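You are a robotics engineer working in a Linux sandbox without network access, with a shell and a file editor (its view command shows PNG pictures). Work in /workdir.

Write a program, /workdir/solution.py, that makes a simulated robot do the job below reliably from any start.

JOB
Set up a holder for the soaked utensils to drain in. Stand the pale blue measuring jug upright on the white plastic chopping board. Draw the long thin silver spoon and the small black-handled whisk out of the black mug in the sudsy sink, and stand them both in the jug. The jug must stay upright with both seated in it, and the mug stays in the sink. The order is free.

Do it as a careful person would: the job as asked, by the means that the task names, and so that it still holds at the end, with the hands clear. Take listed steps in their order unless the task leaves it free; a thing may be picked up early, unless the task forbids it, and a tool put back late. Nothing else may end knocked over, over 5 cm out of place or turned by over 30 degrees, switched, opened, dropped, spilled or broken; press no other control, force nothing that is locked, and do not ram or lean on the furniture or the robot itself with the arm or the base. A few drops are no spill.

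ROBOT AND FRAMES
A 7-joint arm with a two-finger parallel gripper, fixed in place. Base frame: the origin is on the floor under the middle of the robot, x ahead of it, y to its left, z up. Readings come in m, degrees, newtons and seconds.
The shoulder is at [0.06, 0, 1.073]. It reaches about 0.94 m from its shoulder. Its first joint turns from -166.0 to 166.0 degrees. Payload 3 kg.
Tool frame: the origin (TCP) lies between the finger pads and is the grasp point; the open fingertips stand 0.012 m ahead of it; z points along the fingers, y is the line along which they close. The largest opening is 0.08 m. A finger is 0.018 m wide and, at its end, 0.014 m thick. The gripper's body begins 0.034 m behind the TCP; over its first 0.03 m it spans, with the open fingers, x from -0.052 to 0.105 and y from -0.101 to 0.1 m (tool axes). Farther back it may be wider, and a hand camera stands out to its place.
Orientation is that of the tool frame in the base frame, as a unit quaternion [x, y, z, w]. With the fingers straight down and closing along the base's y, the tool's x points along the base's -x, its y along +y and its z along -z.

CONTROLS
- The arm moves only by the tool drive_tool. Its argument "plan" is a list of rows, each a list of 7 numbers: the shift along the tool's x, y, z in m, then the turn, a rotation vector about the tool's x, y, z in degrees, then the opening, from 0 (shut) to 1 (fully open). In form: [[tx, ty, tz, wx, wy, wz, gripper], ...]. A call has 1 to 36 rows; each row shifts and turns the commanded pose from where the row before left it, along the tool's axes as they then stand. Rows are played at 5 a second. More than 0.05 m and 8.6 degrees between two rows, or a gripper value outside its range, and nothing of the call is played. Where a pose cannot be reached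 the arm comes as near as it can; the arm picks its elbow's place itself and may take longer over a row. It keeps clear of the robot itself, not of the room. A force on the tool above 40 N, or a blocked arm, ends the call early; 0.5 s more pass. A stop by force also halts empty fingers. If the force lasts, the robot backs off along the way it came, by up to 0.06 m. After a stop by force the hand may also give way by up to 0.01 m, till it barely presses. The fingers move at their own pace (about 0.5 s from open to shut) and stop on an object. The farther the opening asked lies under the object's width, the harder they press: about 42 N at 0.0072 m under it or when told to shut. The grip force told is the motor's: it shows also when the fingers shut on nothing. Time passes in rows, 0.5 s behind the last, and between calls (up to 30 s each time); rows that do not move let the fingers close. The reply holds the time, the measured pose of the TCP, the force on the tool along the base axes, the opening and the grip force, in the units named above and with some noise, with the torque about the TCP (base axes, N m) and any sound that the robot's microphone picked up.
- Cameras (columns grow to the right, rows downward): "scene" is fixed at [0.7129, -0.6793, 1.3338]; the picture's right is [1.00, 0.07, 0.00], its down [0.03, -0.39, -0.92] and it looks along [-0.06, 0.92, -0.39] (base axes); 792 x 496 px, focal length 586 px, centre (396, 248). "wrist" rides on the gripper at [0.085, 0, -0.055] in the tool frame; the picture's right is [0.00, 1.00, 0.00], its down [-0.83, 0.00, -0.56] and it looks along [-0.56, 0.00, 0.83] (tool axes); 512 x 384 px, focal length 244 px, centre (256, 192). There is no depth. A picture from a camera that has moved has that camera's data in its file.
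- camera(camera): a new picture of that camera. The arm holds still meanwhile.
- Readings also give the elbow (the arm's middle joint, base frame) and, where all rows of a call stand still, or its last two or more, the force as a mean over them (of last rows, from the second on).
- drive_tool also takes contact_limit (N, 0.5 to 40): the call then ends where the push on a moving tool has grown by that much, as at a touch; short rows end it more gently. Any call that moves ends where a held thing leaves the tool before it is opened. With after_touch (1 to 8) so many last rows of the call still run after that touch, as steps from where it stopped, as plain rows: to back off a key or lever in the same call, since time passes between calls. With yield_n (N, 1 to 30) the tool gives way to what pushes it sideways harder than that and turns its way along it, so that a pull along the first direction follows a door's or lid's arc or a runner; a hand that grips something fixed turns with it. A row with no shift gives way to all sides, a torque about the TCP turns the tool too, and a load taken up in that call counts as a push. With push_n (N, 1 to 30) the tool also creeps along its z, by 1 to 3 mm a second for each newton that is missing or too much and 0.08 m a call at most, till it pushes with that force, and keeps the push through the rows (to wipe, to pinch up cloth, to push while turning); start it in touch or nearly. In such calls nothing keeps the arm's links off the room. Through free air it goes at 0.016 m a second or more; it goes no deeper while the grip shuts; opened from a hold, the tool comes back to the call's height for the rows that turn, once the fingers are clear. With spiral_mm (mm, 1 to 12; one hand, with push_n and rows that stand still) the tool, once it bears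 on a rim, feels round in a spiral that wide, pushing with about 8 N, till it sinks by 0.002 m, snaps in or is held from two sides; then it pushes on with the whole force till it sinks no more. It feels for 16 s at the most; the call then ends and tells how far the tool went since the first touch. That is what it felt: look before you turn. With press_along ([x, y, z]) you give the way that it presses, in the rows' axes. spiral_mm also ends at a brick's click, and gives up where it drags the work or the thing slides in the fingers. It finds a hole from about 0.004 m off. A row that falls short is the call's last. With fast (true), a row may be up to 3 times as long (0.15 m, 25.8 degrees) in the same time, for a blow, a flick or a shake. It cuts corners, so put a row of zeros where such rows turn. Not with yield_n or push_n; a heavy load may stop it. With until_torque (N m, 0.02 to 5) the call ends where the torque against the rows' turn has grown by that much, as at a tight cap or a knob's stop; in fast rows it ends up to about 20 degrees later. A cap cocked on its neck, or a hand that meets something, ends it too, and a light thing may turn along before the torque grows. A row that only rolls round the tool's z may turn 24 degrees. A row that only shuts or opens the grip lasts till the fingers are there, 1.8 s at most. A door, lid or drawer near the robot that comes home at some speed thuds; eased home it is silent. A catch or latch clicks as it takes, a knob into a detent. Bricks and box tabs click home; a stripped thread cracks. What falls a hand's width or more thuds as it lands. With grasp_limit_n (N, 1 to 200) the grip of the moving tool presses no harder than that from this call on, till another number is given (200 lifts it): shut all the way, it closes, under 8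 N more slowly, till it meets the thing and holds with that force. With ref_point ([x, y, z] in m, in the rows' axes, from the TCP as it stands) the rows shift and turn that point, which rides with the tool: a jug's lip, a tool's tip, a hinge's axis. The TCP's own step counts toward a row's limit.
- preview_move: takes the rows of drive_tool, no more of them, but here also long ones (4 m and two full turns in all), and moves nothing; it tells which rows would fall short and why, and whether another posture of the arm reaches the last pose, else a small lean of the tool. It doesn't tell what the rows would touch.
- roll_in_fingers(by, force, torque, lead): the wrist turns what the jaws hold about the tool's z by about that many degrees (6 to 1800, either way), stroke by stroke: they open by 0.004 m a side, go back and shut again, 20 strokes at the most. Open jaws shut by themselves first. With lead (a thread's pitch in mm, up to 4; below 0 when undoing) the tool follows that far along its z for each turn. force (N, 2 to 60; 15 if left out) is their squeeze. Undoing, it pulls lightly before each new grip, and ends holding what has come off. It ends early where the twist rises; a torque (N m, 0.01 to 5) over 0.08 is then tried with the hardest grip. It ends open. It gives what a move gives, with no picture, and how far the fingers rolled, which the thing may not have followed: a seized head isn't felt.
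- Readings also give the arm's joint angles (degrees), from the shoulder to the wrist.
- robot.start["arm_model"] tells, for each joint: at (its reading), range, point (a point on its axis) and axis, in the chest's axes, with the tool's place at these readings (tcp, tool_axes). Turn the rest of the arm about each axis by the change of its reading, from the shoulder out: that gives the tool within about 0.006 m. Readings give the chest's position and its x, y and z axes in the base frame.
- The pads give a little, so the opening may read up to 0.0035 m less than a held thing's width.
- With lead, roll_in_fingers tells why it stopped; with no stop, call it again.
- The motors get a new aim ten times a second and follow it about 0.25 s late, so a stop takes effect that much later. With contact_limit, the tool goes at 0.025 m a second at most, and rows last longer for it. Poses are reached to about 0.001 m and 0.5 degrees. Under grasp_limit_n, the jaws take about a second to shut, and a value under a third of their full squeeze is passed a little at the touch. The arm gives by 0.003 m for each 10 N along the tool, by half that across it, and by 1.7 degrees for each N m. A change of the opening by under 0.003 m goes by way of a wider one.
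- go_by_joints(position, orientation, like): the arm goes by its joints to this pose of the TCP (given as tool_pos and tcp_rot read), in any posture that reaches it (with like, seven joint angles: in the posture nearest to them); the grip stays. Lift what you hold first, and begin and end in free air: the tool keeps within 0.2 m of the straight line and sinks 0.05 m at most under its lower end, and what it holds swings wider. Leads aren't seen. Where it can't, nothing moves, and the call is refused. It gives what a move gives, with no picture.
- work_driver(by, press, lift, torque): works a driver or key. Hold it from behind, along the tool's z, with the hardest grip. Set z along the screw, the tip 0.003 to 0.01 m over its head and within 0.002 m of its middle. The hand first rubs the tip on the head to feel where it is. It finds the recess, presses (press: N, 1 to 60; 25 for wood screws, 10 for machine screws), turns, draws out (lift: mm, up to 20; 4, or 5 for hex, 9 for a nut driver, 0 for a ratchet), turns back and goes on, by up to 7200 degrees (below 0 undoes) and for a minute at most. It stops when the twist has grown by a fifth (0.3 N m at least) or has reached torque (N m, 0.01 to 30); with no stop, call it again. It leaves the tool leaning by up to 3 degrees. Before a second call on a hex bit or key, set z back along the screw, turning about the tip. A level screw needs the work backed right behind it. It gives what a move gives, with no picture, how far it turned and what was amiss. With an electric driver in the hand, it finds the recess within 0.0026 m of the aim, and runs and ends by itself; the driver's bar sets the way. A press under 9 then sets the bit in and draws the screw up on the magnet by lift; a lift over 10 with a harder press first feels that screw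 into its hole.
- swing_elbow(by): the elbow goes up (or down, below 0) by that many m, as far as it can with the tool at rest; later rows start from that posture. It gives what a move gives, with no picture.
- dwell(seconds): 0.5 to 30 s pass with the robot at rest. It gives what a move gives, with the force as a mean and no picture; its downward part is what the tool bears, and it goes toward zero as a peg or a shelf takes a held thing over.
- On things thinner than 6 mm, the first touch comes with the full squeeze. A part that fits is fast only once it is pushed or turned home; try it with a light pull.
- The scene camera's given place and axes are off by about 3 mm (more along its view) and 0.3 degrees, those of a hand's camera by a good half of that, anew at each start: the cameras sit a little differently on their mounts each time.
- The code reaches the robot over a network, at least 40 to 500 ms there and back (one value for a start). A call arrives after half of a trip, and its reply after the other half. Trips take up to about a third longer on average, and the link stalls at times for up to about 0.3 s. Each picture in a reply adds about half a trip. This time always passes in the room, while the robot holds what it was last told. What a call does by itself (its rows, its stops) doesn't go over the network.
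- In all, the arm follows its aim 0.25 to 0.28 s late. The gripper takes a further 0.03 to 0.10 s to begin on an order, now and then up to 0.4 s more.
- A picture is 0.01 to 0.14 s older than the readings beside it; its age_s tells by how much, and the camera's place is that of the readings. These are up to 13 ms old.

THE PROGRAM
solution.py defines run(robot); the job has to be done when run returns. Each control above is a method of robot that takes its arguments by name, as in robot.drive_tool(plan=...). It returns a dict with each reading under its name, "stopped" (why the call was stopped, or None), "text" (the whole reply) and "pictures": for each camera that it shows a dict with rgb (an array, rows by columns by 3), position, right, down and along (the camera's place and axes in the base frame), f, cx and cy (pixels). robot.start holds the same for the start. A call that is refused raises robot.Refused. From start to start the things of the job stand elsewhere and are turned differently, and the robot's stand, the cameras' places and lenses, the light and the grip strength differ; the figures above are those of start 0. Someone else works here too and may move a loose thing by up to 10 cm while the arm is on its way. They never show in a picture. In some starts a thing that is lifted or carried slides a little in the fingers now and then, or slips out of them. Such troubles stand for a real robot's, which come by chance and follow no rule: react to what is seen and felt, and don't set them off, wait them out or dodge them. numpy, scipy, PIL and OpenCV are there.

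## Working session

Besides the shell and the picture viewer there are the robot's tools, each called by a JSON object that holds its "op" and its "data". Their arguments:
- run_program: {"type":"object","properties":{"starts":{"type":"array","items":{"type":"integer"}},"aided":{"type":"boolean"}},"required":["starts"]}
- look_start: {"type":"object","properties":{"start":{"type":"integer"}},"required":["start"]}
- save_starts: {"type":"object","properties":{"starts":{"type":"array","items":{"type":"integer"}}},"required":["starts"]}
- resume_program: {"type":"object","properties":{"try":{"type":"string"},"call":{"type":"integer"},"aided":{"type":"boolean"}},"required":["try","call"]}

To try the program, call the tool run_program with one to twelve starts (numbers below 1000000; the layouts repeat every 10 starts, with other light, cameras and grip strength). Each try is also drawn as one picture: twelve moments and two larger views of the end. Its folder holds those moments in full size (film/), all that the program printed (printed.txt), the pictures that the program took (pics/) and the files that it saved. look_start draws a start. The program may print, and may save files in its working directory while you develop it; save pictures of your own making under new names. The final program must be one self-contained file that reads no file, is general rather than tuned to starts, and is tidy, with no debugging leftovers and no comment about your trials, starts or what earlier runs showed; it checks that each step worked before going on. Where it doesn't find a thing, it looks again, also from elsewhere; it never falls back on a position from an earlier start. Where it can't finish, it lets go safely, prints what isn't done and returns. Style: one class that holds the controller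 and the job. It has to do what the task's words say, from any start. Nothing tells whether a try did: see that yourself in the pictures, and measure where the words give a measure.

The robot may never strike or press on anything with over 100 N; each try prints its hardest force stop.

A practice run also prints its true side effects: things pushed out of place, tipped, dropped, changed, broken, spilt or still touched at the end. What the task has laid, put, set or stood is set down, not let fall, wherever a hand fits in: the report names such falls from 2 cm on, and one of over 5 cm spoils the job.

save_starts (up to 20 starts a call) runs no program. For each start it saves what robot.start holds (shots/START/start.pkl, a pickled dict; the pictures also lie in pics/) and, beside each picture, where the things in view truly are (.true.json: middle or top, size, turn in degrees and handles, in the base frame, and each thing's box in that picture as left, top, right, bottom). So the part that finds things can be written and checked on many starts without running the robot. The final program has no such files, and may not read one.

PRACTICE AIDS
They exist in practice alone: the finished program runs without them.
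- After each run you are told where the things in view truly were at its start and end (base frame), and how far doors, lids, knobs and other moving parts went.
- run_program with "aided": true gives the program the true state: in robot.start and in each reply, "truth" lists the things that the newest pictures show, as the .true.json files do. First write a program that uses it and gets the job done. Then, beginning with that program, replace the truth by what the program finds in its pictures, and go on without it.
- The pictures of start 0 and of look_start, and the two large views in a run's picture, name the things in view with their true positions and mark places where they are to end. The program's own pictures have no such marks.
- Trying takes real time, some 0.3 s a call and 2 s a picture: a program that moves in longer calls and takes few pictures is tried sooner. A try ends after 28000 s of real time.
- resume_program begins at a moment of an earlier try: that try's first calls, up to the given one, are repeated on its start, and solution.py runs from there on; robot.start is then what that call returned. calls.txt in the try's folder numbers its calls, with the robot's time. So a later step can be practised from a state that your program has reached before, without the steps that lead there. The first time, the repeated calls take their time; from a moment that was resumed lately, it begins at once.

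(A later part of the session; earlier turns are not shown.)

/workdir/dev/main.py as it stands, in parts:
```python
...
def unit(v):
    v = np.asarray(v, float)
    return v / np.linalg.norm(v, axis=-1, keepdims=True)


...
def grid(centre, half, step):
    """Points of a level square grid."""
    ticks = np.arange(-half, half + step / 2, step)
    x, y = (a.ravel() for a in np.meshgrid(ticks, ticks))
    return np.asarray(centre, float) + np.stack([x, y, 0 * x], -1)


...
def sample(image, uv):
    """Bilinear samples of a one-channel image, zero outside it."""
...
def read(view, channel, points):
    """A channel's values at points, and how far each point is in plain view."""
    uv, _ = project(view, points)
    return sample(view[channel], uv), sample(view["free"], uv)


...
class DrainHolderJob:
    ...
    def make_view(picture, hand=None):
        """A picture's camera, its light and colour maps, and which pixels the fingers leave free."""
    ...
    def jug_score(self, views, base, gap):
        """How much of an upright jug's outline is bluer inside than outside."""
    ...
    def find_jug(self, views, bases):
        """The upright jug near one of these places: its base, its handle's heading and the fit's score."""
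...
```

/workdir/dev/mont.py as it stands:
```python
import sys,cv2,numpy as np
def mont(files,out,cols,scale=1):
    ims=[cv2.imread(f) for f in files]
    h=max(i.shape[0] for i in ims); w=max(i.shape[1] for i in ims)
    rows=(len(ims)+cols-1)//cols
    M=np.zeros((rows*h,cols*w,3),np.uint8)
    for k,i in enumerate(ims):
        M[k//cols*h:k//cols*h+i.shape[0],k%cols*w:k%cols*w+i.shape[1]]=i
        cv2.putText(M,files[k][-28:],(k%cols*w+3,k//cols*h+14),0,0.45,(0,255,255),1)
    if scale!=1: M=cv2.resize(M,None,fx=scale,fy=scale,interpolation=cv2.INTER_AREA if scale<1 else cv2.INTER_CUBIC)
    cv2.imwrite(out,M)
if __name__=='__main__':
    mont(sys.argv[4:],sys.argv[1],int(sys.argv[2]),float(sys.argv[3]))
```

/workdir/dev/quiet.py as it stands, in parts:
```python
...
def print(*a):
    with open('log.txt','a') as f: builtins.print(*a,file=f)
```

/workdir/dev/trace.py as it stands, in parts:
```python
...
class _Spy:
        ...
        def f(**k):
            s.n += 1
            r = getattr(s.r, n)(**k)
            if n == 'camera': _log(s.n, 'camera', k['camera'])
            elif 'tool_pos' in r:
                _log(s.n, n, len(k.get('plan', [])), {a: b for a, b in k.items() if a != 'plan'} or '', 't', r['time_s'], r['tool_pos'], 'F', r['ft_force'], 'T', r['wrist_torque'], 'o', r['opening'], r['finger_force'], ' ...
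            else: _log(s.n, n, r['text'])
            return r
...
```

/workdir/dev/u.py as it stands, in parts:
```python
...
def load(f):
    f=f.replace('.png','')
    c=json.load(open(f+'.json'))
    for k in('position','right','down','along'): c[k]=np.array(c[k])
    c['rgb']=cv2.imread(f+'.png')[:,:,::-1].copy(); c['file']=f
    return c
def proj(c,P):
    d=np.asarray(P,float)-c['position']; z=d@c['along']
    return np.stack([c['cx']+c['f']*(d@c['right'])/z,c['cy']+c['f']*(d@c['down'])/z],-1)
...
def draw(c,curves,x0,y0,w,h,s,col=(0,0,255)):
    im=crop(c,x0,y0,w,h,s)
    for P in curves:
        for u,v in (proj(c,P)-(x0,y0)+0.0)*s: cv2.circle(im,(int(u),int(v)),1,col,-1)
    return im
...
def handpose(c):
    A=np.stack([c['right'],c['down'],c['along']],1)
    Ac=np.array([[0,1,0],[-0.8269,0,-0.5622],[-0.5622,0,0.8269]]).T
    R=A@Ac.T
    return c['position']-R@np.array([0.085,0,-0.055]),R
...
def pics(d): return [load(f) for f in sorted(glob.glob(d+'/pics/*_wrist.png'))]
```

View /workdir/runs/008_start2/film.png

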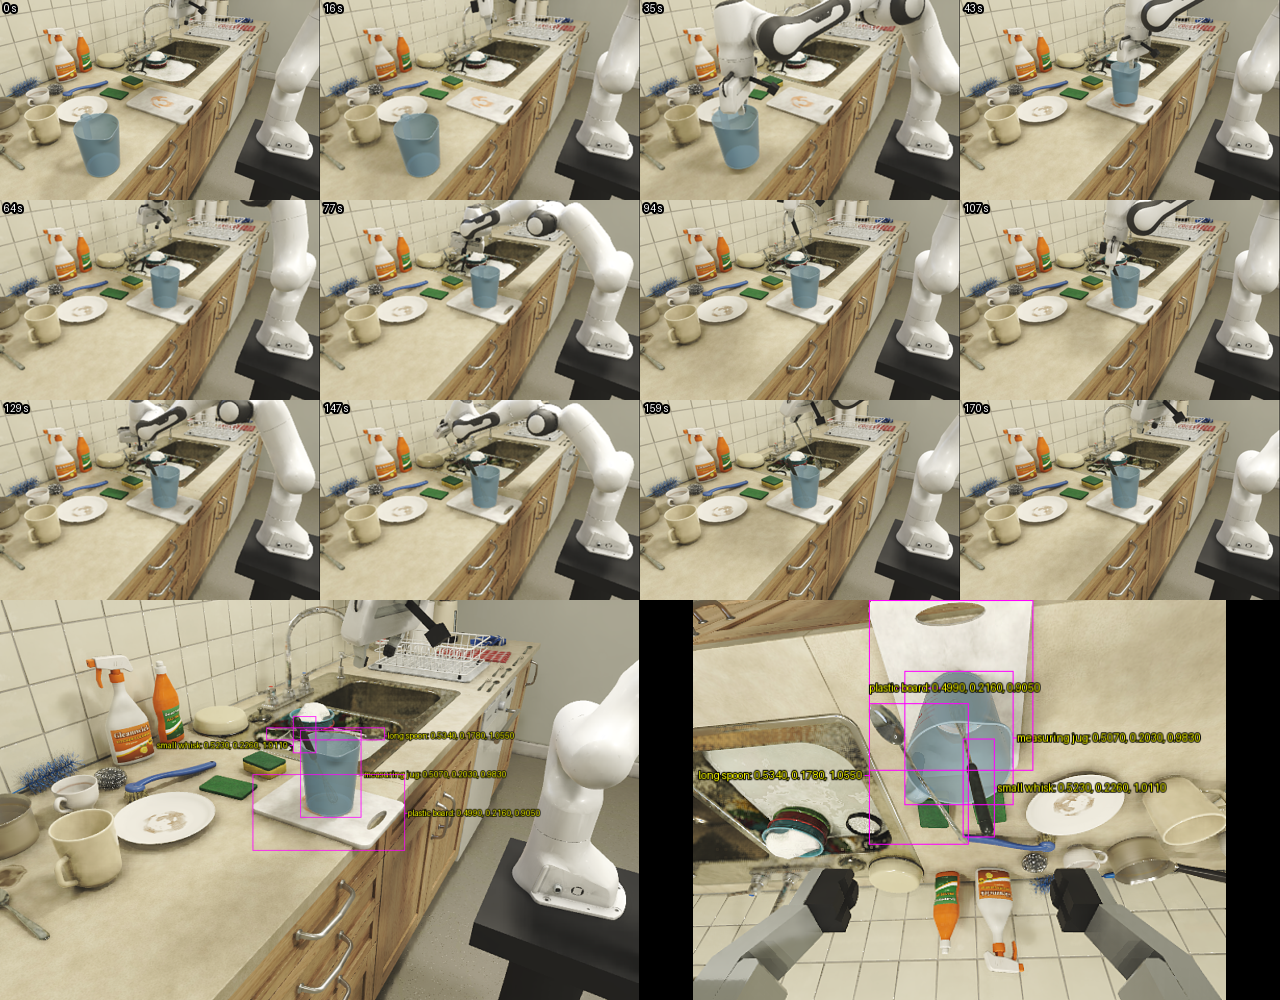

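```bash
cd /workdir/runs; cut -c1-250 008_start6/log.txt; for s in 1 2 3 4 5 7 8 9; do echo == $s; grep -E "plan_seat|plan_draw|find_standing|stopped" 008_start$s/log.txt | cut -c1-200 | sed 's/ F \[.*q \[/ q[/' | grep -v "plan_draw" | tail -9; done
```

```text
1 drive_tool 3  t 1.2 [0.3584, 0.1662, 1.3292] F [1.3, -0.4, -0.1] T [0.0, 0.03, -0.03] o 0.08 0.1 q [21, -34, 5, 113, 3, 101, 26]  
2 drive_tool 13  t 4.6 [0.3993, -0.2389, 1.3552] F [-0.1, 0.0, -0.1] T [-0.02, 0.02, -0.02] o 0.08 0.0 q [0, -16, -27, 90, -6, 112, 7]  
3 swing_elbow 0 {'by': 0.3} t 5.5 [0.3996, -0.2384, 1.3551] F [-0.6, -0.2, -0.1] T [0.0, -0.03, 0.0] o 0.08 0.0 q [0, -16, -27, 90, -6, 112, 7]  
4 camera wrist
5 drive_tool 11  t 8.6 [0.4514, 0.1421, 1.3533] F [0.2, 0.8, 0.2] T [-0.01, -0.01, 0.02] o 0.08 0.0 q [24, -14, -3, 90, -1, 112, 0]  
6 camera wrist
7 drive_tool 11  t 11.6 [0.1678, 0.4039, 1.3548] F [-0.6, -0.3, -0.3] T [0.03, 0.03, 0.02] o 0.08 0.1 q [45, -15, 24, 90, 5, 112, -6]  
8 camera wrist
  find_jug -> {base=[0.4075, 0.5905, 0.9] handle=268 score=0.7808} [0.5s]
  find_board -> {top=[0.432, 0.178, 0.911] heading=93 score=0.9228} [1.3s]
  find_mug -> {rim=[0.806, -0.143, 0.8515] radius=0.043 floor=0.036 depth=0.1 score=0.5589} [0.4s]
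9 drive_tool 10  t 16.6 [0.4179, 0.1704, 1.2387] F [0.0, -0.5, 0.3] T [0.0, 0.02, -0.02] o 0.08 0.1 q [26, -22, -1, 115, 0, 97, 0]  
10 camera wrist
  find_board -> {top=[0.432, 0.178, 0.911] heading=94 score=0.8887} [0.5s]
11 drive_tool 13  t 20.5 [0.4064, 0.4965, 1.186] F [0.1, 0.1, 0.2] T [-0.01, -0.01, 0.01] o 0.08 0.1 q [41, 1, 12, 104, 9, 64, -40]  
12 camera wrist
13 drive_tool 11  t 23.5 [0.3257, 0.5438, 1.1884] F [0.3, 0.2, 0.3] T [-0.01, 0.0, 0.0] o 0.08 0.2 q [47, 1, 20, 104, -10, 64, 40]  
14 camera wrist
  find_jug -> {base=[0.408, 0.589, 0.9] handle=268 score=0.6932} [0.2s]
  find_jug -> {base=[0.408, 0.589, 0.9] handle=268 score=0.6998} [0.1s]
  plan_jug_grasp -> ([0.458, 0.5594, 1.032] z[-0.06, 0.03, -1.0]y[-0.86, 0.51, 0.07]) [0.0s]
15 drive_tool 7  t 25.9 [0.4577, 0.5595, 1.0919] F [0.9, 0.4, 0.7] T [0.02, 0.0, 0.01] o 0.0402 0.1 q [42, 26, 15, 81, -2, 75, -4]  
16 camera wrist
17 dwell 0 {'seconds': 1.5} t 28.2 [0.4582, 0.5592, 1.0914] F [0.2, 0.2, 0.2] T [0.0, -0.01, 0.0] o 0.0402 0.0 q [42, 26, 15, 81, -2, 74, -3]  
  weigh -> -0.2 [0.0s]
18 drive_tool 12 {'contact_limit': 4.0} t 30.6 [0.4581, 0.5597, 1.0558] F [0.5, 0.9, 0.9] T [0.04, 0.02, -0.03] o 0.0399 0.1 q [42, 26, 15, 85, -3, 70, -3] stopped in row 9: the force on the tool changed by as much as was asked; the commanded pose no
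  feel -> True [0.0s]
19 drive_tool 2  t 31.6 [0.4578, 0.5594, 1.1027] F [0.5, -0.4, -1.0] T [0.01, 0.04, 0.04] o 0.0399 0.1 q [42, 26, 15, 80, -3, 76, -3]  
  move_jug RAISED Setback("the fingers met something at the jug's rim")
== 1
  find_standing whisk -> {foot=[0.8129, -0.0805, 0.7508] axis=[-0.011, -0.443, 0.8964] tip=[0.8106, -0.1714, 0.9346] score=0.901 end=0.205} [0.3s]
  find_standing spoon -> {foot=[0.8267, -0.1079, 0.7489] axis=[0.2785, 0.1078, 0.9544] tip=[0.8969, -0.0808, 0.9894] score=0.475 end=0.248} [0.5s]
  plan_seat whisk -> ([0.4566, 0.3494, 1.0805] z[0.1, 0.09, -0.99]y[-0.66, 0.75, -0.0] [0.2854, 0.2515, 0.9248] 0.0121 0.02) [0.1s]
  find_standing whisk -> {foot=[0.4119, 0.3112, 0.9131] axis=[0.2589, 0.2256, 0.9392] tip=[0.465, 0.3574, 1.1057] score=0.9816 end=0.201} [0.4s]
  find_standing spoon -> {foot=[0.3829, 0.2811, 0.9065] axis=[-0.0752, -0.0478, 0.996] tip=[0.364, 0.2691, 1.1575] score=0.1673 end=0.235} [0.5s]
  find_standing spoon -> {foot=[0.8148, -0.1084, 0.7506] axis=[0.3278, 0.1104, 0.9383] tip=[0.8974, -0.0806, 0.987] score=0.4532 end=0.254} [0.5s]
  plan_seat spoon -> ([0.4874, 0.3046, 1.1211] z[0.31, 0.06, -0.95]y[-0.2, 0.98, 0.0] [0.3641, 0.0733, 0.9285] 0.01907 0.003551) [0.3s]
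  find_standing whisk -> {foot=[0.4138, 0.316, 0.9121] axis=[0.2406, 0.1916, 0.9515] tip=[0.4631, 0.3553, 1.1072] score=0.9318 end=0.199} [0.4s]
  find_standing spoon -> {foot=[0.4055, 0.3056, 0.9069] axis=[0.3667, 0.2522, 0.8955] tip=[0.4979, 0.3691, 1.1326] score=0.3036 end=0.234} [0.5s]
== 2
  find_standing spoon -> {foot=[0.8817, -0.109, 0.7456] axis=[0.2529, 0.1085, 0.9614] tip=[0.9454, -0.0816, 0.9879] score=0.427 end=0.247} [0.4s]
  plan_seat whisk -> ([0.5438, 0.2364, 1.0805] z[0.12, 0.06, -0.99]y[-0.44, 0.9, 0.0] [0.3418, 0.167, 0.9248] 0.0121 0.02) [0.1s]
  find_standing whisk -> {foot=[0.4888, 0.2113, 0.9127] axis=[0.3352, 0.1462, 0.9308] tip=[0.5575, 0.2413, 1.1035] score=0.9586 end=0.2} [0.3s]
  find_standing spoon -> {foot=[0.4726, 0.2021, 0.9236] axis=[0.4681, 0.2209, 0.8556] tip=[0.5905, 0.2578, 1.1392] score=0.1973 end=0.272} [0.5s]
  find_standing spoon -> {foot=[0.884, -0.1094, 0.7446] axis=[0.2441, 0.1134, 0.9631] tip=[0.9455, -0.0808, 0.9873] score=0.3911 end=0.249} [0.5s]
  plan_seat spoon -> ([0.5617, 0.1855, 1.1211] z[0.55, -0.04, -0.84]y[0.07, 1.0, -0.0] [0.3706, -0.0253, 0.9285] 0.01837 0.002403) [0.3s]
102 drive_tool 34 {'contact_limit': 2.0} t 159.1 [0.5624, 0.1845, 1.2436] q[10, -21, 12, 126, -13, 46, 33] stopped in row 14: the force on the 
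  find_standing whisk -> {foot=[0.489, 0.2105, 0.9127] axis=[0.3358, 0.1491, 0.93] tip=[0.5578, 0.2411, 1.1033] score=0.9603 end=0.2} [0.3s]
  find_standing spoon -> {foot=[0.4732, 0.2029, 0.9236] axis=[0.4654, 0.2139, 0.8589] tip=[0.5905, 0.2568, 1.14] score=0.1844 end=0.272} [0.4s]
== 3
  find_standing whisk -> {foot=[0.7686, 0.1669, 0.7503] axis=[-0.0512, -0.4315, 0.9006] tip=[0.7581, 0.0784, 0.9349] score=0.8815 end=0.21} [0.4s]
  find_standing spoon -> {foot=[0.7653, 0.143, 0.7485] axis=[0.3203, 0.1006, 0.9419] tip=[0.846, 0.1684, 0.9858] score=0.4334 end=0.253} [0.5s]
  plan_seat whisk -> ([0.4586, 0.4604, 1.0805] z[0.09, 0.1, -0.99]y[-0.76, 0.65, 0.0] [0.249, 0.2876, 0.9248] 0.0121 0.02) [0.1s]
  find_standing whisk -> {foot=[0.3979, 0.3861, 0.9133] axis=[0.3107, 0.4391, 0.843] tip=[0.4616, 0.4761, 1.0861] score=0.9791 end=0.201} [0.4s]
  find_standing spoon -> {foot=[0.3931, 0.3862, 0.9075] axis=[-0.0716, -0.0769, 0.9945] tip=[0.375, 0.3668, 1.1581] score=0.1902 end=0.237} [0.4s]
  find_standing spoon -> {foot=[0.7735, 0.1473, 0.7453] axis=[0.2779, 0.0788, 0.9574] tip=[0.8435, 0.1671, 0.9866] score=0.4166 end=0.251} [0.5s]
  plan_seat spoon -> ([0.4862, 0.455, 1.1211] z[0.09, 0.11, -0.99]y[-0.76, 0.65, 0.0] [0.2433, 0.2807, 0.9285] 0.01387 0.004503) [0.4s]
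  find_standing whisk -> {foot=[0.3895, 0.3694, 0.917] axis=[0.3609, 0.4882, 0.7947] tip=[0.4635, 0.4695, 1.0799] score=0.9753 end=0.21} [0.4s]
  find_standing spoon -> {foot=[0.4133, 0.3672, 0.9104] axis=[0.2999, 0.451, 0.8406] tip=[0.4889, 0.4808, 1.1222] score=0.6833 end=0.241} [0.5s]
== 4
  find_standing spoon -> {foot=[0.7211, 0.1926, 0.7484] axis=[0.2899, 0.1044, 0.9514] tip=[0.7942, 0.2189, 0.9881] score=0.4597 end=0.249} [0.5s]
  plan_seat whisk -> ([0.3651, 0.601, 1.0805] z[0.06, 0.12, -0.99]y[-0.89, 0.45, 0.0] [0.1722, 0.3392, 0.9248] 0.0121 0.02) [0.0s]
68 drive_tool 12 {'contact_limit': 1.5} t 115.4 [0.3655, 0.6009, 1.0816] q[65, 18, -2, 96, 1, 59, 0] stopped in row 12: the force on the tool 
  find_standing whisk -> {foot=[0.3382, 0.55, 0.9126] axis=[0.1534, 0.2969, 0.9425] tip=[0.3696, 0.6109, 1.1059] score=0.9923 end=0.2} [0.4s]
  find_standing spoon -> {foot=[0.3597, 0.592, 0.9078] axis=[-0.2383, -0.4683, 0.8508] tip=[0.2996, 0.474, 1.1222] score=0.2124 end=0.235} [0.5s]
  find_standing spoon -> {foot=[0.7244, 0.1941, 0.7469] axis=[0.2749, 0.0952, 0.9568] tip=[0.7936, 0.2181, 0.988] score=0.4386 end=0.249} [0.5s]
  plan_seat spoon -> ([0.4103, 0.5707, 1.1211] z[0.12, 0.08, -0.99]y[-0.55, 0.84, 0.0] [0.3112, 0.2028, 0.9285] 0.01841 0.004657) [0.3s]
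  find_standing whisk -> {foot=[0.3405, 0.5534, 0.9122] axis=[0.1407, 0.2793, 0.9498] tip=[0.3694, 0.6107, 1.1069] score=0.993 end=0.199} [0.3s]
  find_standing spoon -> {foot=[0.3306, 0.5209, 0.9124] axis=[0.2957, 0.4066, 0.8644] tip=[0.4051, 0.6234, 1.1302] score=0.6584 end=0.246} [0.5s]
== 5
  find_standing spoon -> {foot=[0.8637, -0.1091, 0.749] axis=[0.3238, 0.1106, 0.9396] tip=[0.9453, -0.0812, 0.9858] score=0.4346 end=0.253} [0.5s]
  plan_seat whisk -> ([0.5768, 0.2524, 1.0805] z[0.12, 0.06, -0.99]y[-0.44, 0.9, 0.0] [0.3418, 0.1669, 0.9248] 0.0121 0.02) [0.0s]
65 drive_tool 13 {'contact_limit': 1.5} t 138.9 [0.5762, 0.2519, 1.08] q[11, 0, 15, 119, 0, 53, 0] stopped in row 13: the force on the tool changed
  find_standing whisk -> {foot=[0.5212, 0.2244, 0.9131] axis=[0.3339, 0.1643, 0.9282] tip=[0.5897, 0.2581, 1.1034] score=0.9532 end=0.201} [0.4s]
  find_standing spoon -> {foot=[0.6006, 0.2987, 0.9227] axis=[-0.0997, -0.2545, 0.9619] tip=[0.5755, 0.2346, 1.1651] score=0.1605 end=0.268} [0.5s]
  find_standing spoon -> {foot=[0.8656, -0.1104, 0.7477] axis=[0.3142, 0.1154, 0.9423] tip=[0.9447, -0.0813, 0.9852] score=0.4426 end=0.253} [0.5s]
  plan_seat spoon -> ([0.5473, 0.2975, 1.1211] z[0.31, 0.45, -0.84]y[-0.83, 0.56, -0.0] [0.2078, 0.3079, 0.9285] 0.02035 0.0006847) [0.3s]
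  find_standing whisk -> {foot=[0.5188, 0.2234, 0.9132] axis=[0.3472, 0.172, 0.9219] tip=[0.59, 0.2587, 1.1021] score=0.9547 end=0.201} [0.3s]
  find_standing spoon -> {foot=[0.4947, 0.1933, 0.9146] axis=[0.3424, 0.4758, 0.8101] tip=[0.581, 0.3132, 1.1188] score=0.725 end=0.251} [0.5s]
== 7
  find_standing spoon -> {foot=[0.5095, -0.7348, 0.7466] axis=[0.2667, -0.1028, 0.9583] tip=[0.5767, -0.7607, 0.9881] score=0.5136 end=0.246} [0.5s]
  plan_seat whisk -> ([0.5164, -0.2201, 1.0805] z[0.2, -0.1, -0.98]y[0.43, 0.9, -0.0] [0.3426, -0.1653, 0.9248] 0.01154 0.02) [0.1s]
67 drive_tool 11 {'contact_limit': 1.5} t 113.5 [0.5162, -0.2201, 1.0833] q[-28, -14, 2, 136, 0, 45, 0] stopped in row 11: the force on the tool 
  find_standing whisk -> {foot=[0.4361, -0.1793, 0.9116] axis=[0.443, -0.2447, 0.8625] tip=[0.5269, -0.2294, 1.0884] score=0.9618 end=0.197} [0.4s]
  find_standing spoon -> {foot=[0.4424, -0.1824, 0.9061] axis=[-0.1643, 0.0672, 0.9841] tip=[0.401, -0.1655, 1.1541] score=0.1876 end=0.234} [0.5s]
  find_standing spoon -> {foot=[0.5063, -0.7276, 0.745] axis=[0.2788, -0.122, 0.9526] tip=[0.5766, -0.7583, 0.9851] score=0.4354 end=0.252} [0.5s]
  plan_seat spoon -> ([0.5042, -0.2591, 1.1211] z[0.3, -0.71, -0.64]y[0.86, 0.48, -0.14] [0.2814, -0.2425, 0.9285] 0.01469 0.0002517) [0.3s]
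  find_standing whisk -> {foot=[0.4374, -0.1797, 0.9115] axis=[0.4379, -0.2432, 0.8655] tip=[0.5272, -0.2295, 1.089] score=0.9599 end=0.197} [0.3s]
  find_standing spoon -> {foot=[0.4385, -0.2006, 0.9115] axis=[0.3989, -0.3022, 0.8657] tip=[0.539, -0.2767, 1.1297] score=0.5863 end=0.244} [0.5s]
== 8
  plan_seat whisk -> ([0.6371, -0.1626, 1.0805] z[0.21, -0.06, -0.98]y[0.27, 0.96, 0.0] [0.3662, -0.1032, 0.9248] 0.01174 0.02) [0.1s]
67 drive_tool 12 {'contact_limit': 1.5} t 125.5 [0.6368, -0.1622, 1.0818] q[-21, 2, 6, 118, 0, 47, 0] stopped in row 11: the force on the tool ch
  find_standing whisk -> {foot=[0.5916, -0.1505, 0.9145] axis=[0.2588, -0.0669, 0.9636] tip=[0.6446, -0.1642, 1.1121] score=0.9738 end=0.204} [0.4s]
  find_standing spoon -> {foot=[0.5407, -0.1307, 0.9125] axis=[-0.0849, 0.0028, 0.9964] tip=[0.5193, -0.13, 1.1636] score=0.1683 end=0.247} [0.5s]
  find_standing spoon -> {foot=[0.5673, -0.6498, 0.7509] axis=[0.316, -0.1612, 0.935] tip=[0.647, -0.6904, 0.9865] score=0.4727 end=0.256} [0.5s]
  plan_seat spoon -> ([0.6455, -0.1089, 1.1211] z[0.69, -0.17, -0.71]y[0.1, 0.99, -0.14] [0.36, 0.0915, 0.9285] 0.01547 0.01306) [0.3s]
107 drive_tool 11 {'contact_limit': 1.5} t 195.6 [0.6454, -0.1092, 1.129] q[-30, -8, 19, 138, -1, 5, -6] stopped in row 6: the force on the tool 
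  find_standing whisk -> {foot=[0.5878, -0.1559, 0.915] axis=[0.2869, -0.0318, 0.9574] tip=[0.6466, -0.1624, 1.1113] score=0.9757 end=0.205} [0.4s]
  find_standing spoon -> {foot=[0.5721, -0.1383, 0.9108] axis=[0.3444, 0.1344, 0.9292] tip=[0.6589, -0.1044, 1.145] score=0.6728 end=0.243} [0.5s]
== 9
  find_standing whisk -> {foot=[0.6363, 0.5192, 0.7485] axis=[0.2856, -0.3455, 0.8939] tip=[0.6949, 0.4484, 0.9318] score=0.873 end=0.206} [0.4s]
  find_standing spoon -> {foot=[0.6576, 0.5064, 0.7471] axis=[0.1461, 0.2901, 0.9458] tip=[0.6944, 0.5795, 0.9855] score=0.443 end=0.25} [0.6s]
  plan_seat whisk -> ([0.1864, 0.5382, 1.0805] z[0.03, 0.13, -0.99]y[-0.97, 0.23, -0.0] [0.087, 0.3703, 0.9248] 0.01218 0.02) [0.0s]
  find_standing whisk -> {foot=[0.175, 0.4742, 0.9127] axis=[0.0834, 0.4085, 0.9089] tip=[0.1921, 0.5579, 1.0991] score=0.9701 end=0.2} [0.3s]
  find_standing spoon -> {foot=[0.165, 0.4463, 0.9066] axis=[-0.0244, -0.1179, 0.9927] tip=[0.1588, 0.4166, 1.1567] score=0.1693 end=0.235} [0.5s]
  find_standing spoon -> {foot=[0.6568, 0.5047, 0.745] axis=[0.1458, 0.2942, 0.9445] tip=[0.6936, 0.5788, 0.983] score=0.402 end=0.257} [0.5s]
  plan_seat spoon -> ([0.1479, 0.5532, 1.1211] z[0.47, 0.24, -0.85]y[-0.76, 0.6, -0.25] [-0.0119, 0.3713, 0.9285] 0.01988 0.004827) [0.5s]
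  find_standing whisk -> {foot=[0.1702, 0.47, 0.9137] axis=[0.1403, 0.417, 0.898] tip=[0.199, 0.5555, 1.0977] score=0.946 end=0.202} [0.3s]
  find_standing spoon -> {foot=[0.1815, 0.4912, 0.905] axis=[0.0999, 0.2802, 0.9547] tip=[0.2067, 0.5618, 1.1456] score=0.1892 end=0.231} [0.5s]
```

```bash
cd /workdir/runs; tail -32 008_start2/log.txt | cut -c1-220; ls 008_start2/pics/*.png | tail -16
```

```text
  feel -> False [0.0s]
93 dwell 0 {'seconds': 1.5} t 146.6 [0.9381, -0.0846, 1.0748] F [0.2, -0.7, -0.7] T [0.04, -0.01, 0.03] o 0.0024 33.3 q [-6, 48, 1, 62, -14, 29, 6]  
  weigh -> 0.7 [0.0s]
94 camera wrist
95 drive_tool 5  t 148.3 [0.9376, -0.0833, 1.1678] F [-0.8, 0.4, -1.5] T [0.01, -0.03, -0.01] o 0.0024 32.8 q [-6, 47, 2, 49, -12, 43, 4]  
96 camera scene
  draw spoon -> 55 [1.4s]
  plan_seat spoon -> ([0.5617, 0.1855, 1.1211] z[0.55, -0.04, -0.84]y[0.07, 1.0, -0.0] [0.3706, -0.0253, 0.9285] 0.01837 0.002403) [0.3s]
97 drive_tool 16  t 152.6 [0.561, 0.1853, 1.2992] F [-0.3, 1.1, -0.5] T [-0.03, -0.03, 0.0] o 0.0024 33.3 q [11, -21, 11, 118, -13, 53, 31]  
98 drive_tool 1  t 153.4 [0.562, 0.1857, 1.3018] F [0.9, -0.4, -0.4] T [-0.02, -0.03, 0.01] o 0.0024 32.7 q [11, -21, 11, 117, -12, 54, 31]  
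99 camera wrist
100 camera scene
101 dwell 0 {'seconds': 1.5} t 155.7 [0.562, 0.1855, 1.3017] F [0.2, 0.1, 0.0] T [0.01, -0.05, -0.02] o 0.0024 33.0 q [11, -21, 11, 118, -12, 54, 31]  
  weigh -> -0 [0.0s]
102 drive_tool 34 {'contact_limit': 2.0} t 159.1 [0.5624, 0.1845, 1.2436] F [-0.2, -0.4, 0.4] T [0.02, -0.03, 0.02] o 0.0024 33.0 q [10, -21, 12, 126, -13, 46, 33] stopped in row 14: the force on the tool changed by as m
  feel -> True [0.0s]
103 camera scene
104 drive_tool 1  t 160.2 [0.5624, 0.1845, 1.2437] F [-0.4, -0.1, 0.2] T [0.0, 0.01, -0.03] o 0.0298 0.1 q [10, -21, 12, 126, -13, 46, 33]  ['heard: thud']
105 drive_tool 6  t 161.9 [0.5562, 0.1854, 1.3036] F [0.3, -0.2, -0.7] T [0.04, -0.03, 0.04] o 0.0298 0.0 q [11, -22, 11, 118, -12, 54, 31]  
106 drive_tool 2  t 162.9 [0.5563, 0.1853, 1.2506] F [-0.9, -0.2, -0.1] T [-0.03, -0.04, 0.0] o 0.0799 0.1 q [10, -22, 12, 126, -13, 46, 33]  
  seat spoon -> None [0.6s]
107 drive_tool 9  t 165.3 [0.4472, 0.1335, 1.2372] F [0.1, 1.4, -0.6] T [0.04, 0.0, 0.01] o 0.0799 0.1 q [30, -34, -12, 130, 2, 73, -39]  
108 camera wrist
109 drive_tool 7  t 167.5 [0.4127, 0.1734, 1.2386] F [-0.4, 0.2, 0.6] T [-0.01, 0.01, -0.04] o 0.0799 0.1 q [22, -39, 3, 134, 2, 71, -2]  
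110 camera wrist
111 drive_tool 7  t 169.5 [0.4042, 0.2233, 1.2385] F [0.2, -0.8, -0.1] T [-0.02, 0.01, 0.03] o 0.0799 0.2 q [14, -35, 17, 129, 2, 73, 35]  
112 camera wrist
  find_jug -> {base=[0.497, 0.214, 0.911] handle=312 score=0.4102} [0.2s]
  find_jug -> {base=[0.4965, 0.2135, 0.911] handle=308 score=0.3963} [0.1s]
  find_standing whisk -> {foot=[0.489, 0.2105, 0.9127] axis=[0.3358, 0.1491, 0.93] tip=[0.5578, 0.2411, 1.1033] score=0.9603 end=0.2} [0.3s]
  find_standing spoon -> {foot=[0.4732, 0.2029, 0.9236] axis=[0.4654, 0.2139, 0.8589] tip=[0.5905, 0.2568, 1.14] score=0.1844 end=0.272} [0.4s]
  inspect -> None [1.2s]
008_start2/pics/090_wrist.png
008_start2/pics/093_wrist.png
008_start2/pics/095_wrist.png
008_start2/pics/097_wrist.png
008_start2/pics/100_wrist.png
008_start2/pics/102_wrist.png
008_start2/pics/106_wrist.png
008_start2/pics/108_wrist.png
008_start2/pics/112_wrist.png
008_start2/pics/114_scene.png
008_start2/pics/117_wrist.png
008_start2/pics/118_scene.png
008_start2/pics/121_scene.png
008_start2/pics/126_wrist.png
008_start2/pics/128_wrist.png
008_start2/pics/131_wrist.png
```

```bash
cd /workdir/runs/008_start2/pics; python3 /workdir/dev/mont.py /tmp/m.png 3 1 102_wrist.png 106_wrist.png 108_wrist.png 112_wrist.png 117_wrist.png 128_wrist.png; cat ../calls.txt | sed -n 85,108p | cut -c1-200
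```

```text
85 133.0 s drive_tool
86 133.1 s camera
87 135.2 s dwell
88 137.9 s drive_tool
89 138.0 s camera
90 139.1 s drive_tool
91 139.1 s camera
92 144.5 s drive_tool
93 146.6 s dwell
94 146.7 s camera
95 148.3 s drive_tool
96 148.4 s camera
97 152.6 s drive_tool
98 153.4 s drive_tool
99 153.4 s camera
100 153.5 s camera
101 155.7 s dwell
102 159.1 s drive_tool
103 159.1 s camera
104 160.2 s drive_tool
105 161.9 s drive_tool
106 162.9 s drive_tool
107 165.3 s drive_tool
108 165.3 s camera
```

View /tmp/m.png

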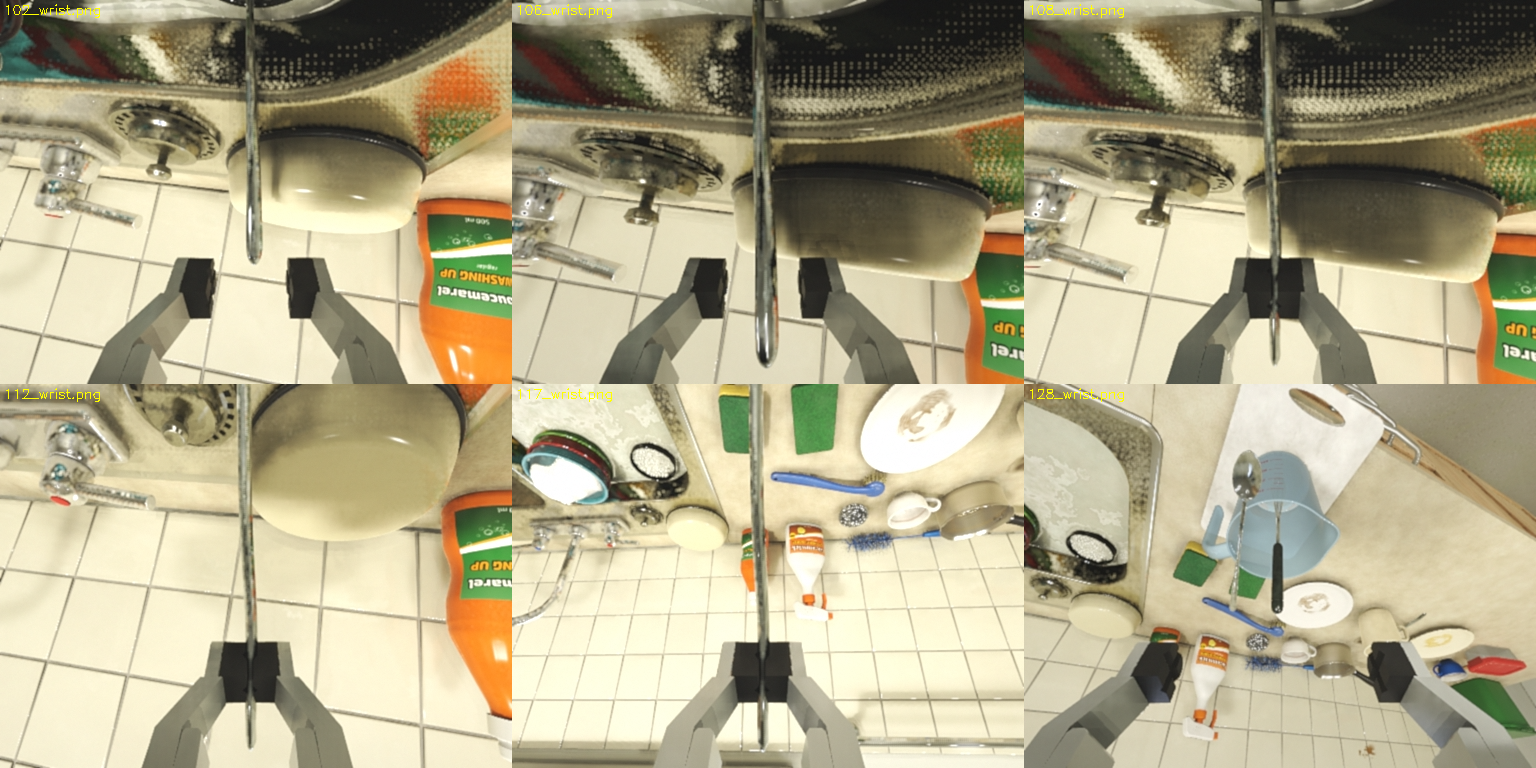

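```bash
cd /workdir/dev; cat > t3.py <<'E'
from u import *
d='/workdir/runs/008_start2/pics/'
ims=[]
for n,p in (('114',[0.9376,-0.0833,1.1678]),('118',[0.562,0.1855,1.3017]),('121',[0.5624,0.1845,1.2436])):
    c=load(d+n+'_scene.png'); uv=proj(c,np.array(p)-[0.03,0,0.12]).astype(int)
    x0=max(uv[0]-70,0);y0=max(uv[1]-90,0)
    ax=np.array([0.3706,-0.0253,0.9285]) if n!='114' else np.array([0.2441,0.1134,0.9631])
    ims.append(draw(c,[np.array(p)-np.outer(np.linspace(0,0.222,6),ax)],x0,y0,140,200,4))
cv2.imwrite('/tmp/m.png',np.hstack(ims))
E
python3 t3.py
```

```text
(no output)
```

View /tmp/m.png

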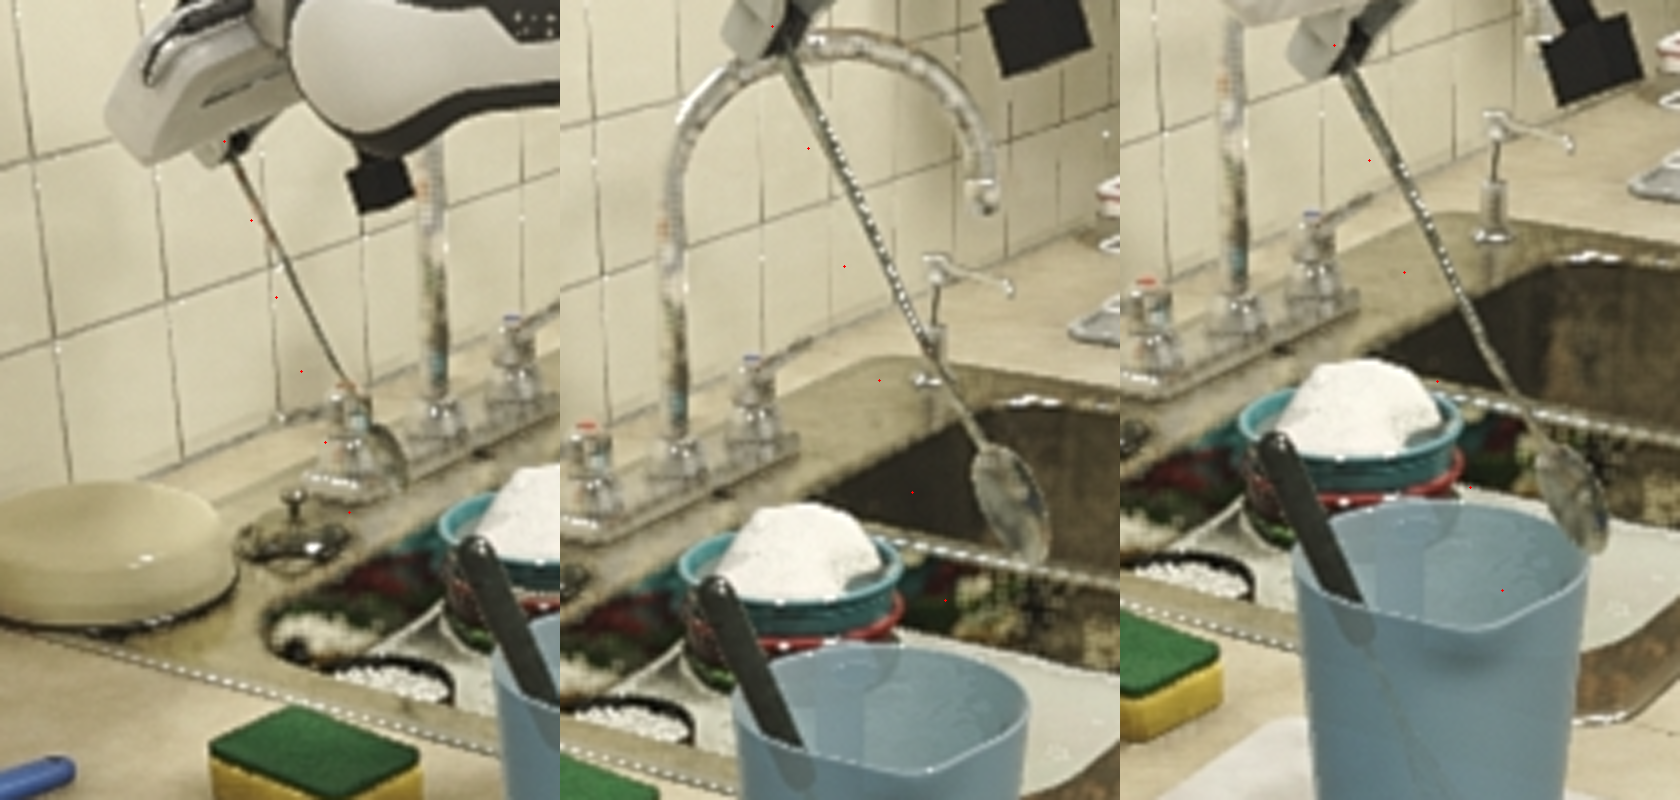

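```bash
cd /workdir/dev; cat > t4.py <<'E'
import sys,re
from u import *
import main as M
J=M.DrainHolderJob
def seq(d):
    fs=sorted(glob.glob(d+'/pics/*.png')); return fs
def ridge(c,bg,pos,R,lean,L):
    a=cv2.GaussianBlur(np.log(c['rgb'].astype(np.float32)+12),(0,0),0.7); b=cv2.GaussianBlur(np.log(bg['rgb'].astype(np.float32)+12),(0,0),0.7)
    D=a-b; D-=np.median(D.reshape(-1,3),0); D=np.linalg.norm(D,axis=2)
    best=(-9,)
    s=np.linspace(0.025,L-0.04,60)
    for ph in np.arange(lean-25,lean+25,0.5):
        ax=R@np.array([np.sin(np.radians(ph)),0,np.cos(np.radians(ph))])
        uv=proj(c,pos+np.outer(s,ax))-0.5; t=M.unit(uv[-1]-uv[0]); n=np.array([t[1],-t[0]])
        for o in np.arange(-8,8.1,0.5):
            v=np.tanh(np.maximum(M.sample(D,uv+n*o)-np.maximum(M.sample(D,uv+n*(o+7)),M.sample(D,uv+n*(o-7))),0)/0.2).mean()
            if v>best[0]: best=(round(float(v),2),ph,o)
    return best
for d in sorted(glob.glob('/workdir/runs/00[78]_*')):
    fs=seq(d); sc=[i for i,f in enumerate(fs) if 'scene' in f]
    if len(sc)<8: continue
    log=open(d+'/log.txt').read()
    leans=[int(x) for x in re.findall(r'draw \w+ -> (\d+)\n',log)]
    axs=re.findall(r'find_standing spoon.*axis=(\[.*?\])',log)
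    out=[]
    for k,L,lean in ((3,0.179,leans[0]),(6,0.222,leans[1])):
        i=sc[k]; c=load(fs[i]); w=load(fs[i-1]); pos,R=handpose(w)
        bg=load(fs[sc[k-1]])
        view=M.unit(pos-c['position'])
        out.append((lean,ridge(c,bg,pos,R,lean,L),round(abs(view@R[:,1]),2),proj(c,pos).astype(int).tolist()))
    print(d[-10:],out,axs[3])
E
python3 t4.py
```

```text
Traceback (most recent call last):
  File "/workdir/dev/t4.py", line 26, in <module>
    for k,L,lean in ((3,0.179,leans[0]),(6,0.222,leans[1])):
                              ~~~~~^^^
IndexError: list index out of range
```

```bash
cd /workdir/runs/008_start6/pics; ls *.png; python3 /workdir/dev/mont.py /tmp/m.png 2 1 $(ls *wrist.png | tail -2)
```

```text
000_scene.png
000_wrist.png
005_wrist.png
007_wrist.png
010_wrist.png
012_wrist.png
015_wrist.png
018_wrist.png
020_wrist.png
```

View /tmp/m.png

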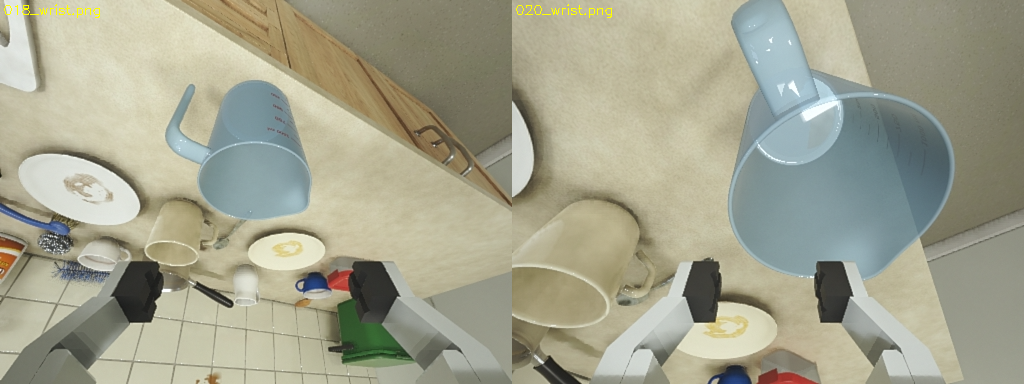

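```bash
cd /workdir/dev; sed -i "s/-> (\\\\d+)\\\\n'/-> (\\\\d+) '/" t4.py; python3 t4.py; cat > t5.py <<'E'
from u import *
import main as M
c=load('/workdir/runs/008_start6/pics/020_wrist.png')
job=M.DrainHolderJob.__new__(M.DrainHolderJob)
v=job.make_view(c,(*handpose(c),0.04))
print(job.find_jug([v],M.grid([0.408,0.589,0.9],0.15,0.012)), job.jug_score([v],np.array([0.408,0.589,0.9]),3))
for d in sorted(glob.glob('/workdir/runs/00[78]_*')):
    log=open(d+'/log.txt').read()
    import re
    b=np.array(eval(re.findall(r'find_jug -> \{base=(\[.*?\])',log)[1]))
    c=pics(d)[7]; v=job.make_view(c,(*handpose(c),0.04)); f=job.find_jug([v],M.grid(b,0.15,0.012))
    print(d[-8:],c['file'][-9:],np.round(f['base']-b,4),round(f['score'],2),f['handle'],round(job.jug_score([v],b,4),2))
E
python3 t5.py
```

```text
007_start0 [(30, (1.0, np.float64(27.5), np.float64(-0.5)), np.float64(0.95), [330, 50]), (55, (0.99, np.float64(63.5), np.float64(2.0)), np.float64(0.97), [324, 19])] [0.2604, 0.1241, 0.9575]
008_start1 [(30, (0.37, np.float64(9.5), np.float64(-0.5)), np.float64(0.58), [264, 72]), (40, (0.51, np.float64(33.5), np.float64(-3.5)), np.float64(0.89), [290, 46])] [0.3278, 0.1104, 0.9383]
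008_start2 [(30, (0.93, np.float64(31.0), np.float64(-0.5)), np.float64(0.98), [374, 43]), (55, (0.75, np.float64(67.0), np.float64(-1.0)), np.float64(0.8), [382, 7])] [0.2441, 0.1134, 0.9631]
008_start3 [(30, (0.92, np.float64(30.5), np.float64(-4.0)), np.float64(0.84), [440, 106]), (30, (0.99, np.float64(40.5), np.float64(-7.5)), np.float64(0.84), [441, 78])] [0.2779, 0.0788, 0.9574]
008_start4 [(30, (0.92, np.float64(28.0), np.float64(-3.5)), np.float64(0.98), [318, 40]), (30, (0.94, np.float64(37.0), np.float64(-6.0)), np.float64(0.86), [324, -10])] [0.2749, 0.0952, 0.9568]
008_start5 [(30, (0.95, np.float64(28.0), np.float64(-0.5)), np.float64(0.91), [355, 98]), (55, (0.73, np.float64(53.0), np.float64(-2.0)), np.float64(0.63), [340, 70])] [0.3142, 0.1154, 0.9423]
008_start7 [(35, (0.94, np.float64(38.5), np.float64(3.5)), np.float64(0.77), [289, 78]), (70, (0.77, np.float64(76.5), np.float64(5.5)), np.float64(0.96), [309, 47])] [0.2788, -0.122, 0.9526]
008_start8 [(35, (0.96, np.float64(24.5), np.float64(5.5)), np.float64(0.81), [404, 116]), (65, (0.84, np.float64(62.5), np.float64(2.5)), np.float64(0.86), [389, 97])] [0.316, -0.1612, 0.935]
008_start9 [(30, (0.87, np.float64(31.0), np.float64(-2.5)), np.float64(0.86), [431, 62]), (45, (0.91, np.float64(53.0), np.float64(-7.5)), np.float64(0.52), [409, 24])] [0.1458, 0.2942, 0.9445]
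{'base': array([0.4195, 0.5775, 0.9   ]), 'handle': np.float64(264.0), 'score': 0.6664370894432068} 0.18035084
7_start0 021_wrist [-0.001  -0.0005  0.    ] 0.59 36.0 0.73
8_start1 020_wrist [0.    0.001 0.   ] 0.54 124.0 0.81
8_start2 021_wrist [-0.0015 -0.001   0.    ] 0.51 340.0 0.65
8_start3 022_wrist [ 0.0005 -0.0015  0.    ] 0.44 144.0 0.65
8_start4 022_wrist [ 0.001  -0.0005  0.    ] 0.5 356.0 0.7
8_start5 020_wrist [-0.0005 -0.001   0.    ] 0.47 96.0 0.65
8_start6 020_wrist [ 0.0115 -0.0115  0.    ] 0.67 264.0 0.21
8_start7 020_wrist [-0.0005  0.      0.    ] 0.7 156.0 0.84
8_start8 021_wrist [-0.0005  0.      0.    ] 0.58 60.0 0.73
8_start9 020_wrist [ 0.004  -0.0005  0.    ] 0.31 144.0 0.5
```

```bash
cd /workdir/dev; cat > t6.py <<'E'
from u import *
rows=[]
for d in sorted(glob.glob('/workdir/runs/00[78]_*')):
    P=pics(d)
    if len(P)<35: continue
    # order: 0 start,1-3 survey,4 board,5-6 jug,7 pre,8 grip,9 lift,10 hover,11-13 inspect,14-17 mug,18 ready,19 at,20 grip,21 lift,22 above,23-25,26-29,30,31,32,33,34
    rows.append(np.vstack([P[i]['rgb'][:,206:306,::-1] for i in (20,22)]))
    rows.append(np.vstack([P[i]['rgb'][:,226:286,::-1] for i in (32,34)]))
cv2.imwrite('/tmp/m.png',np.hstack(rows))
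E
python3 t6.py
```

```text
(no output)
```

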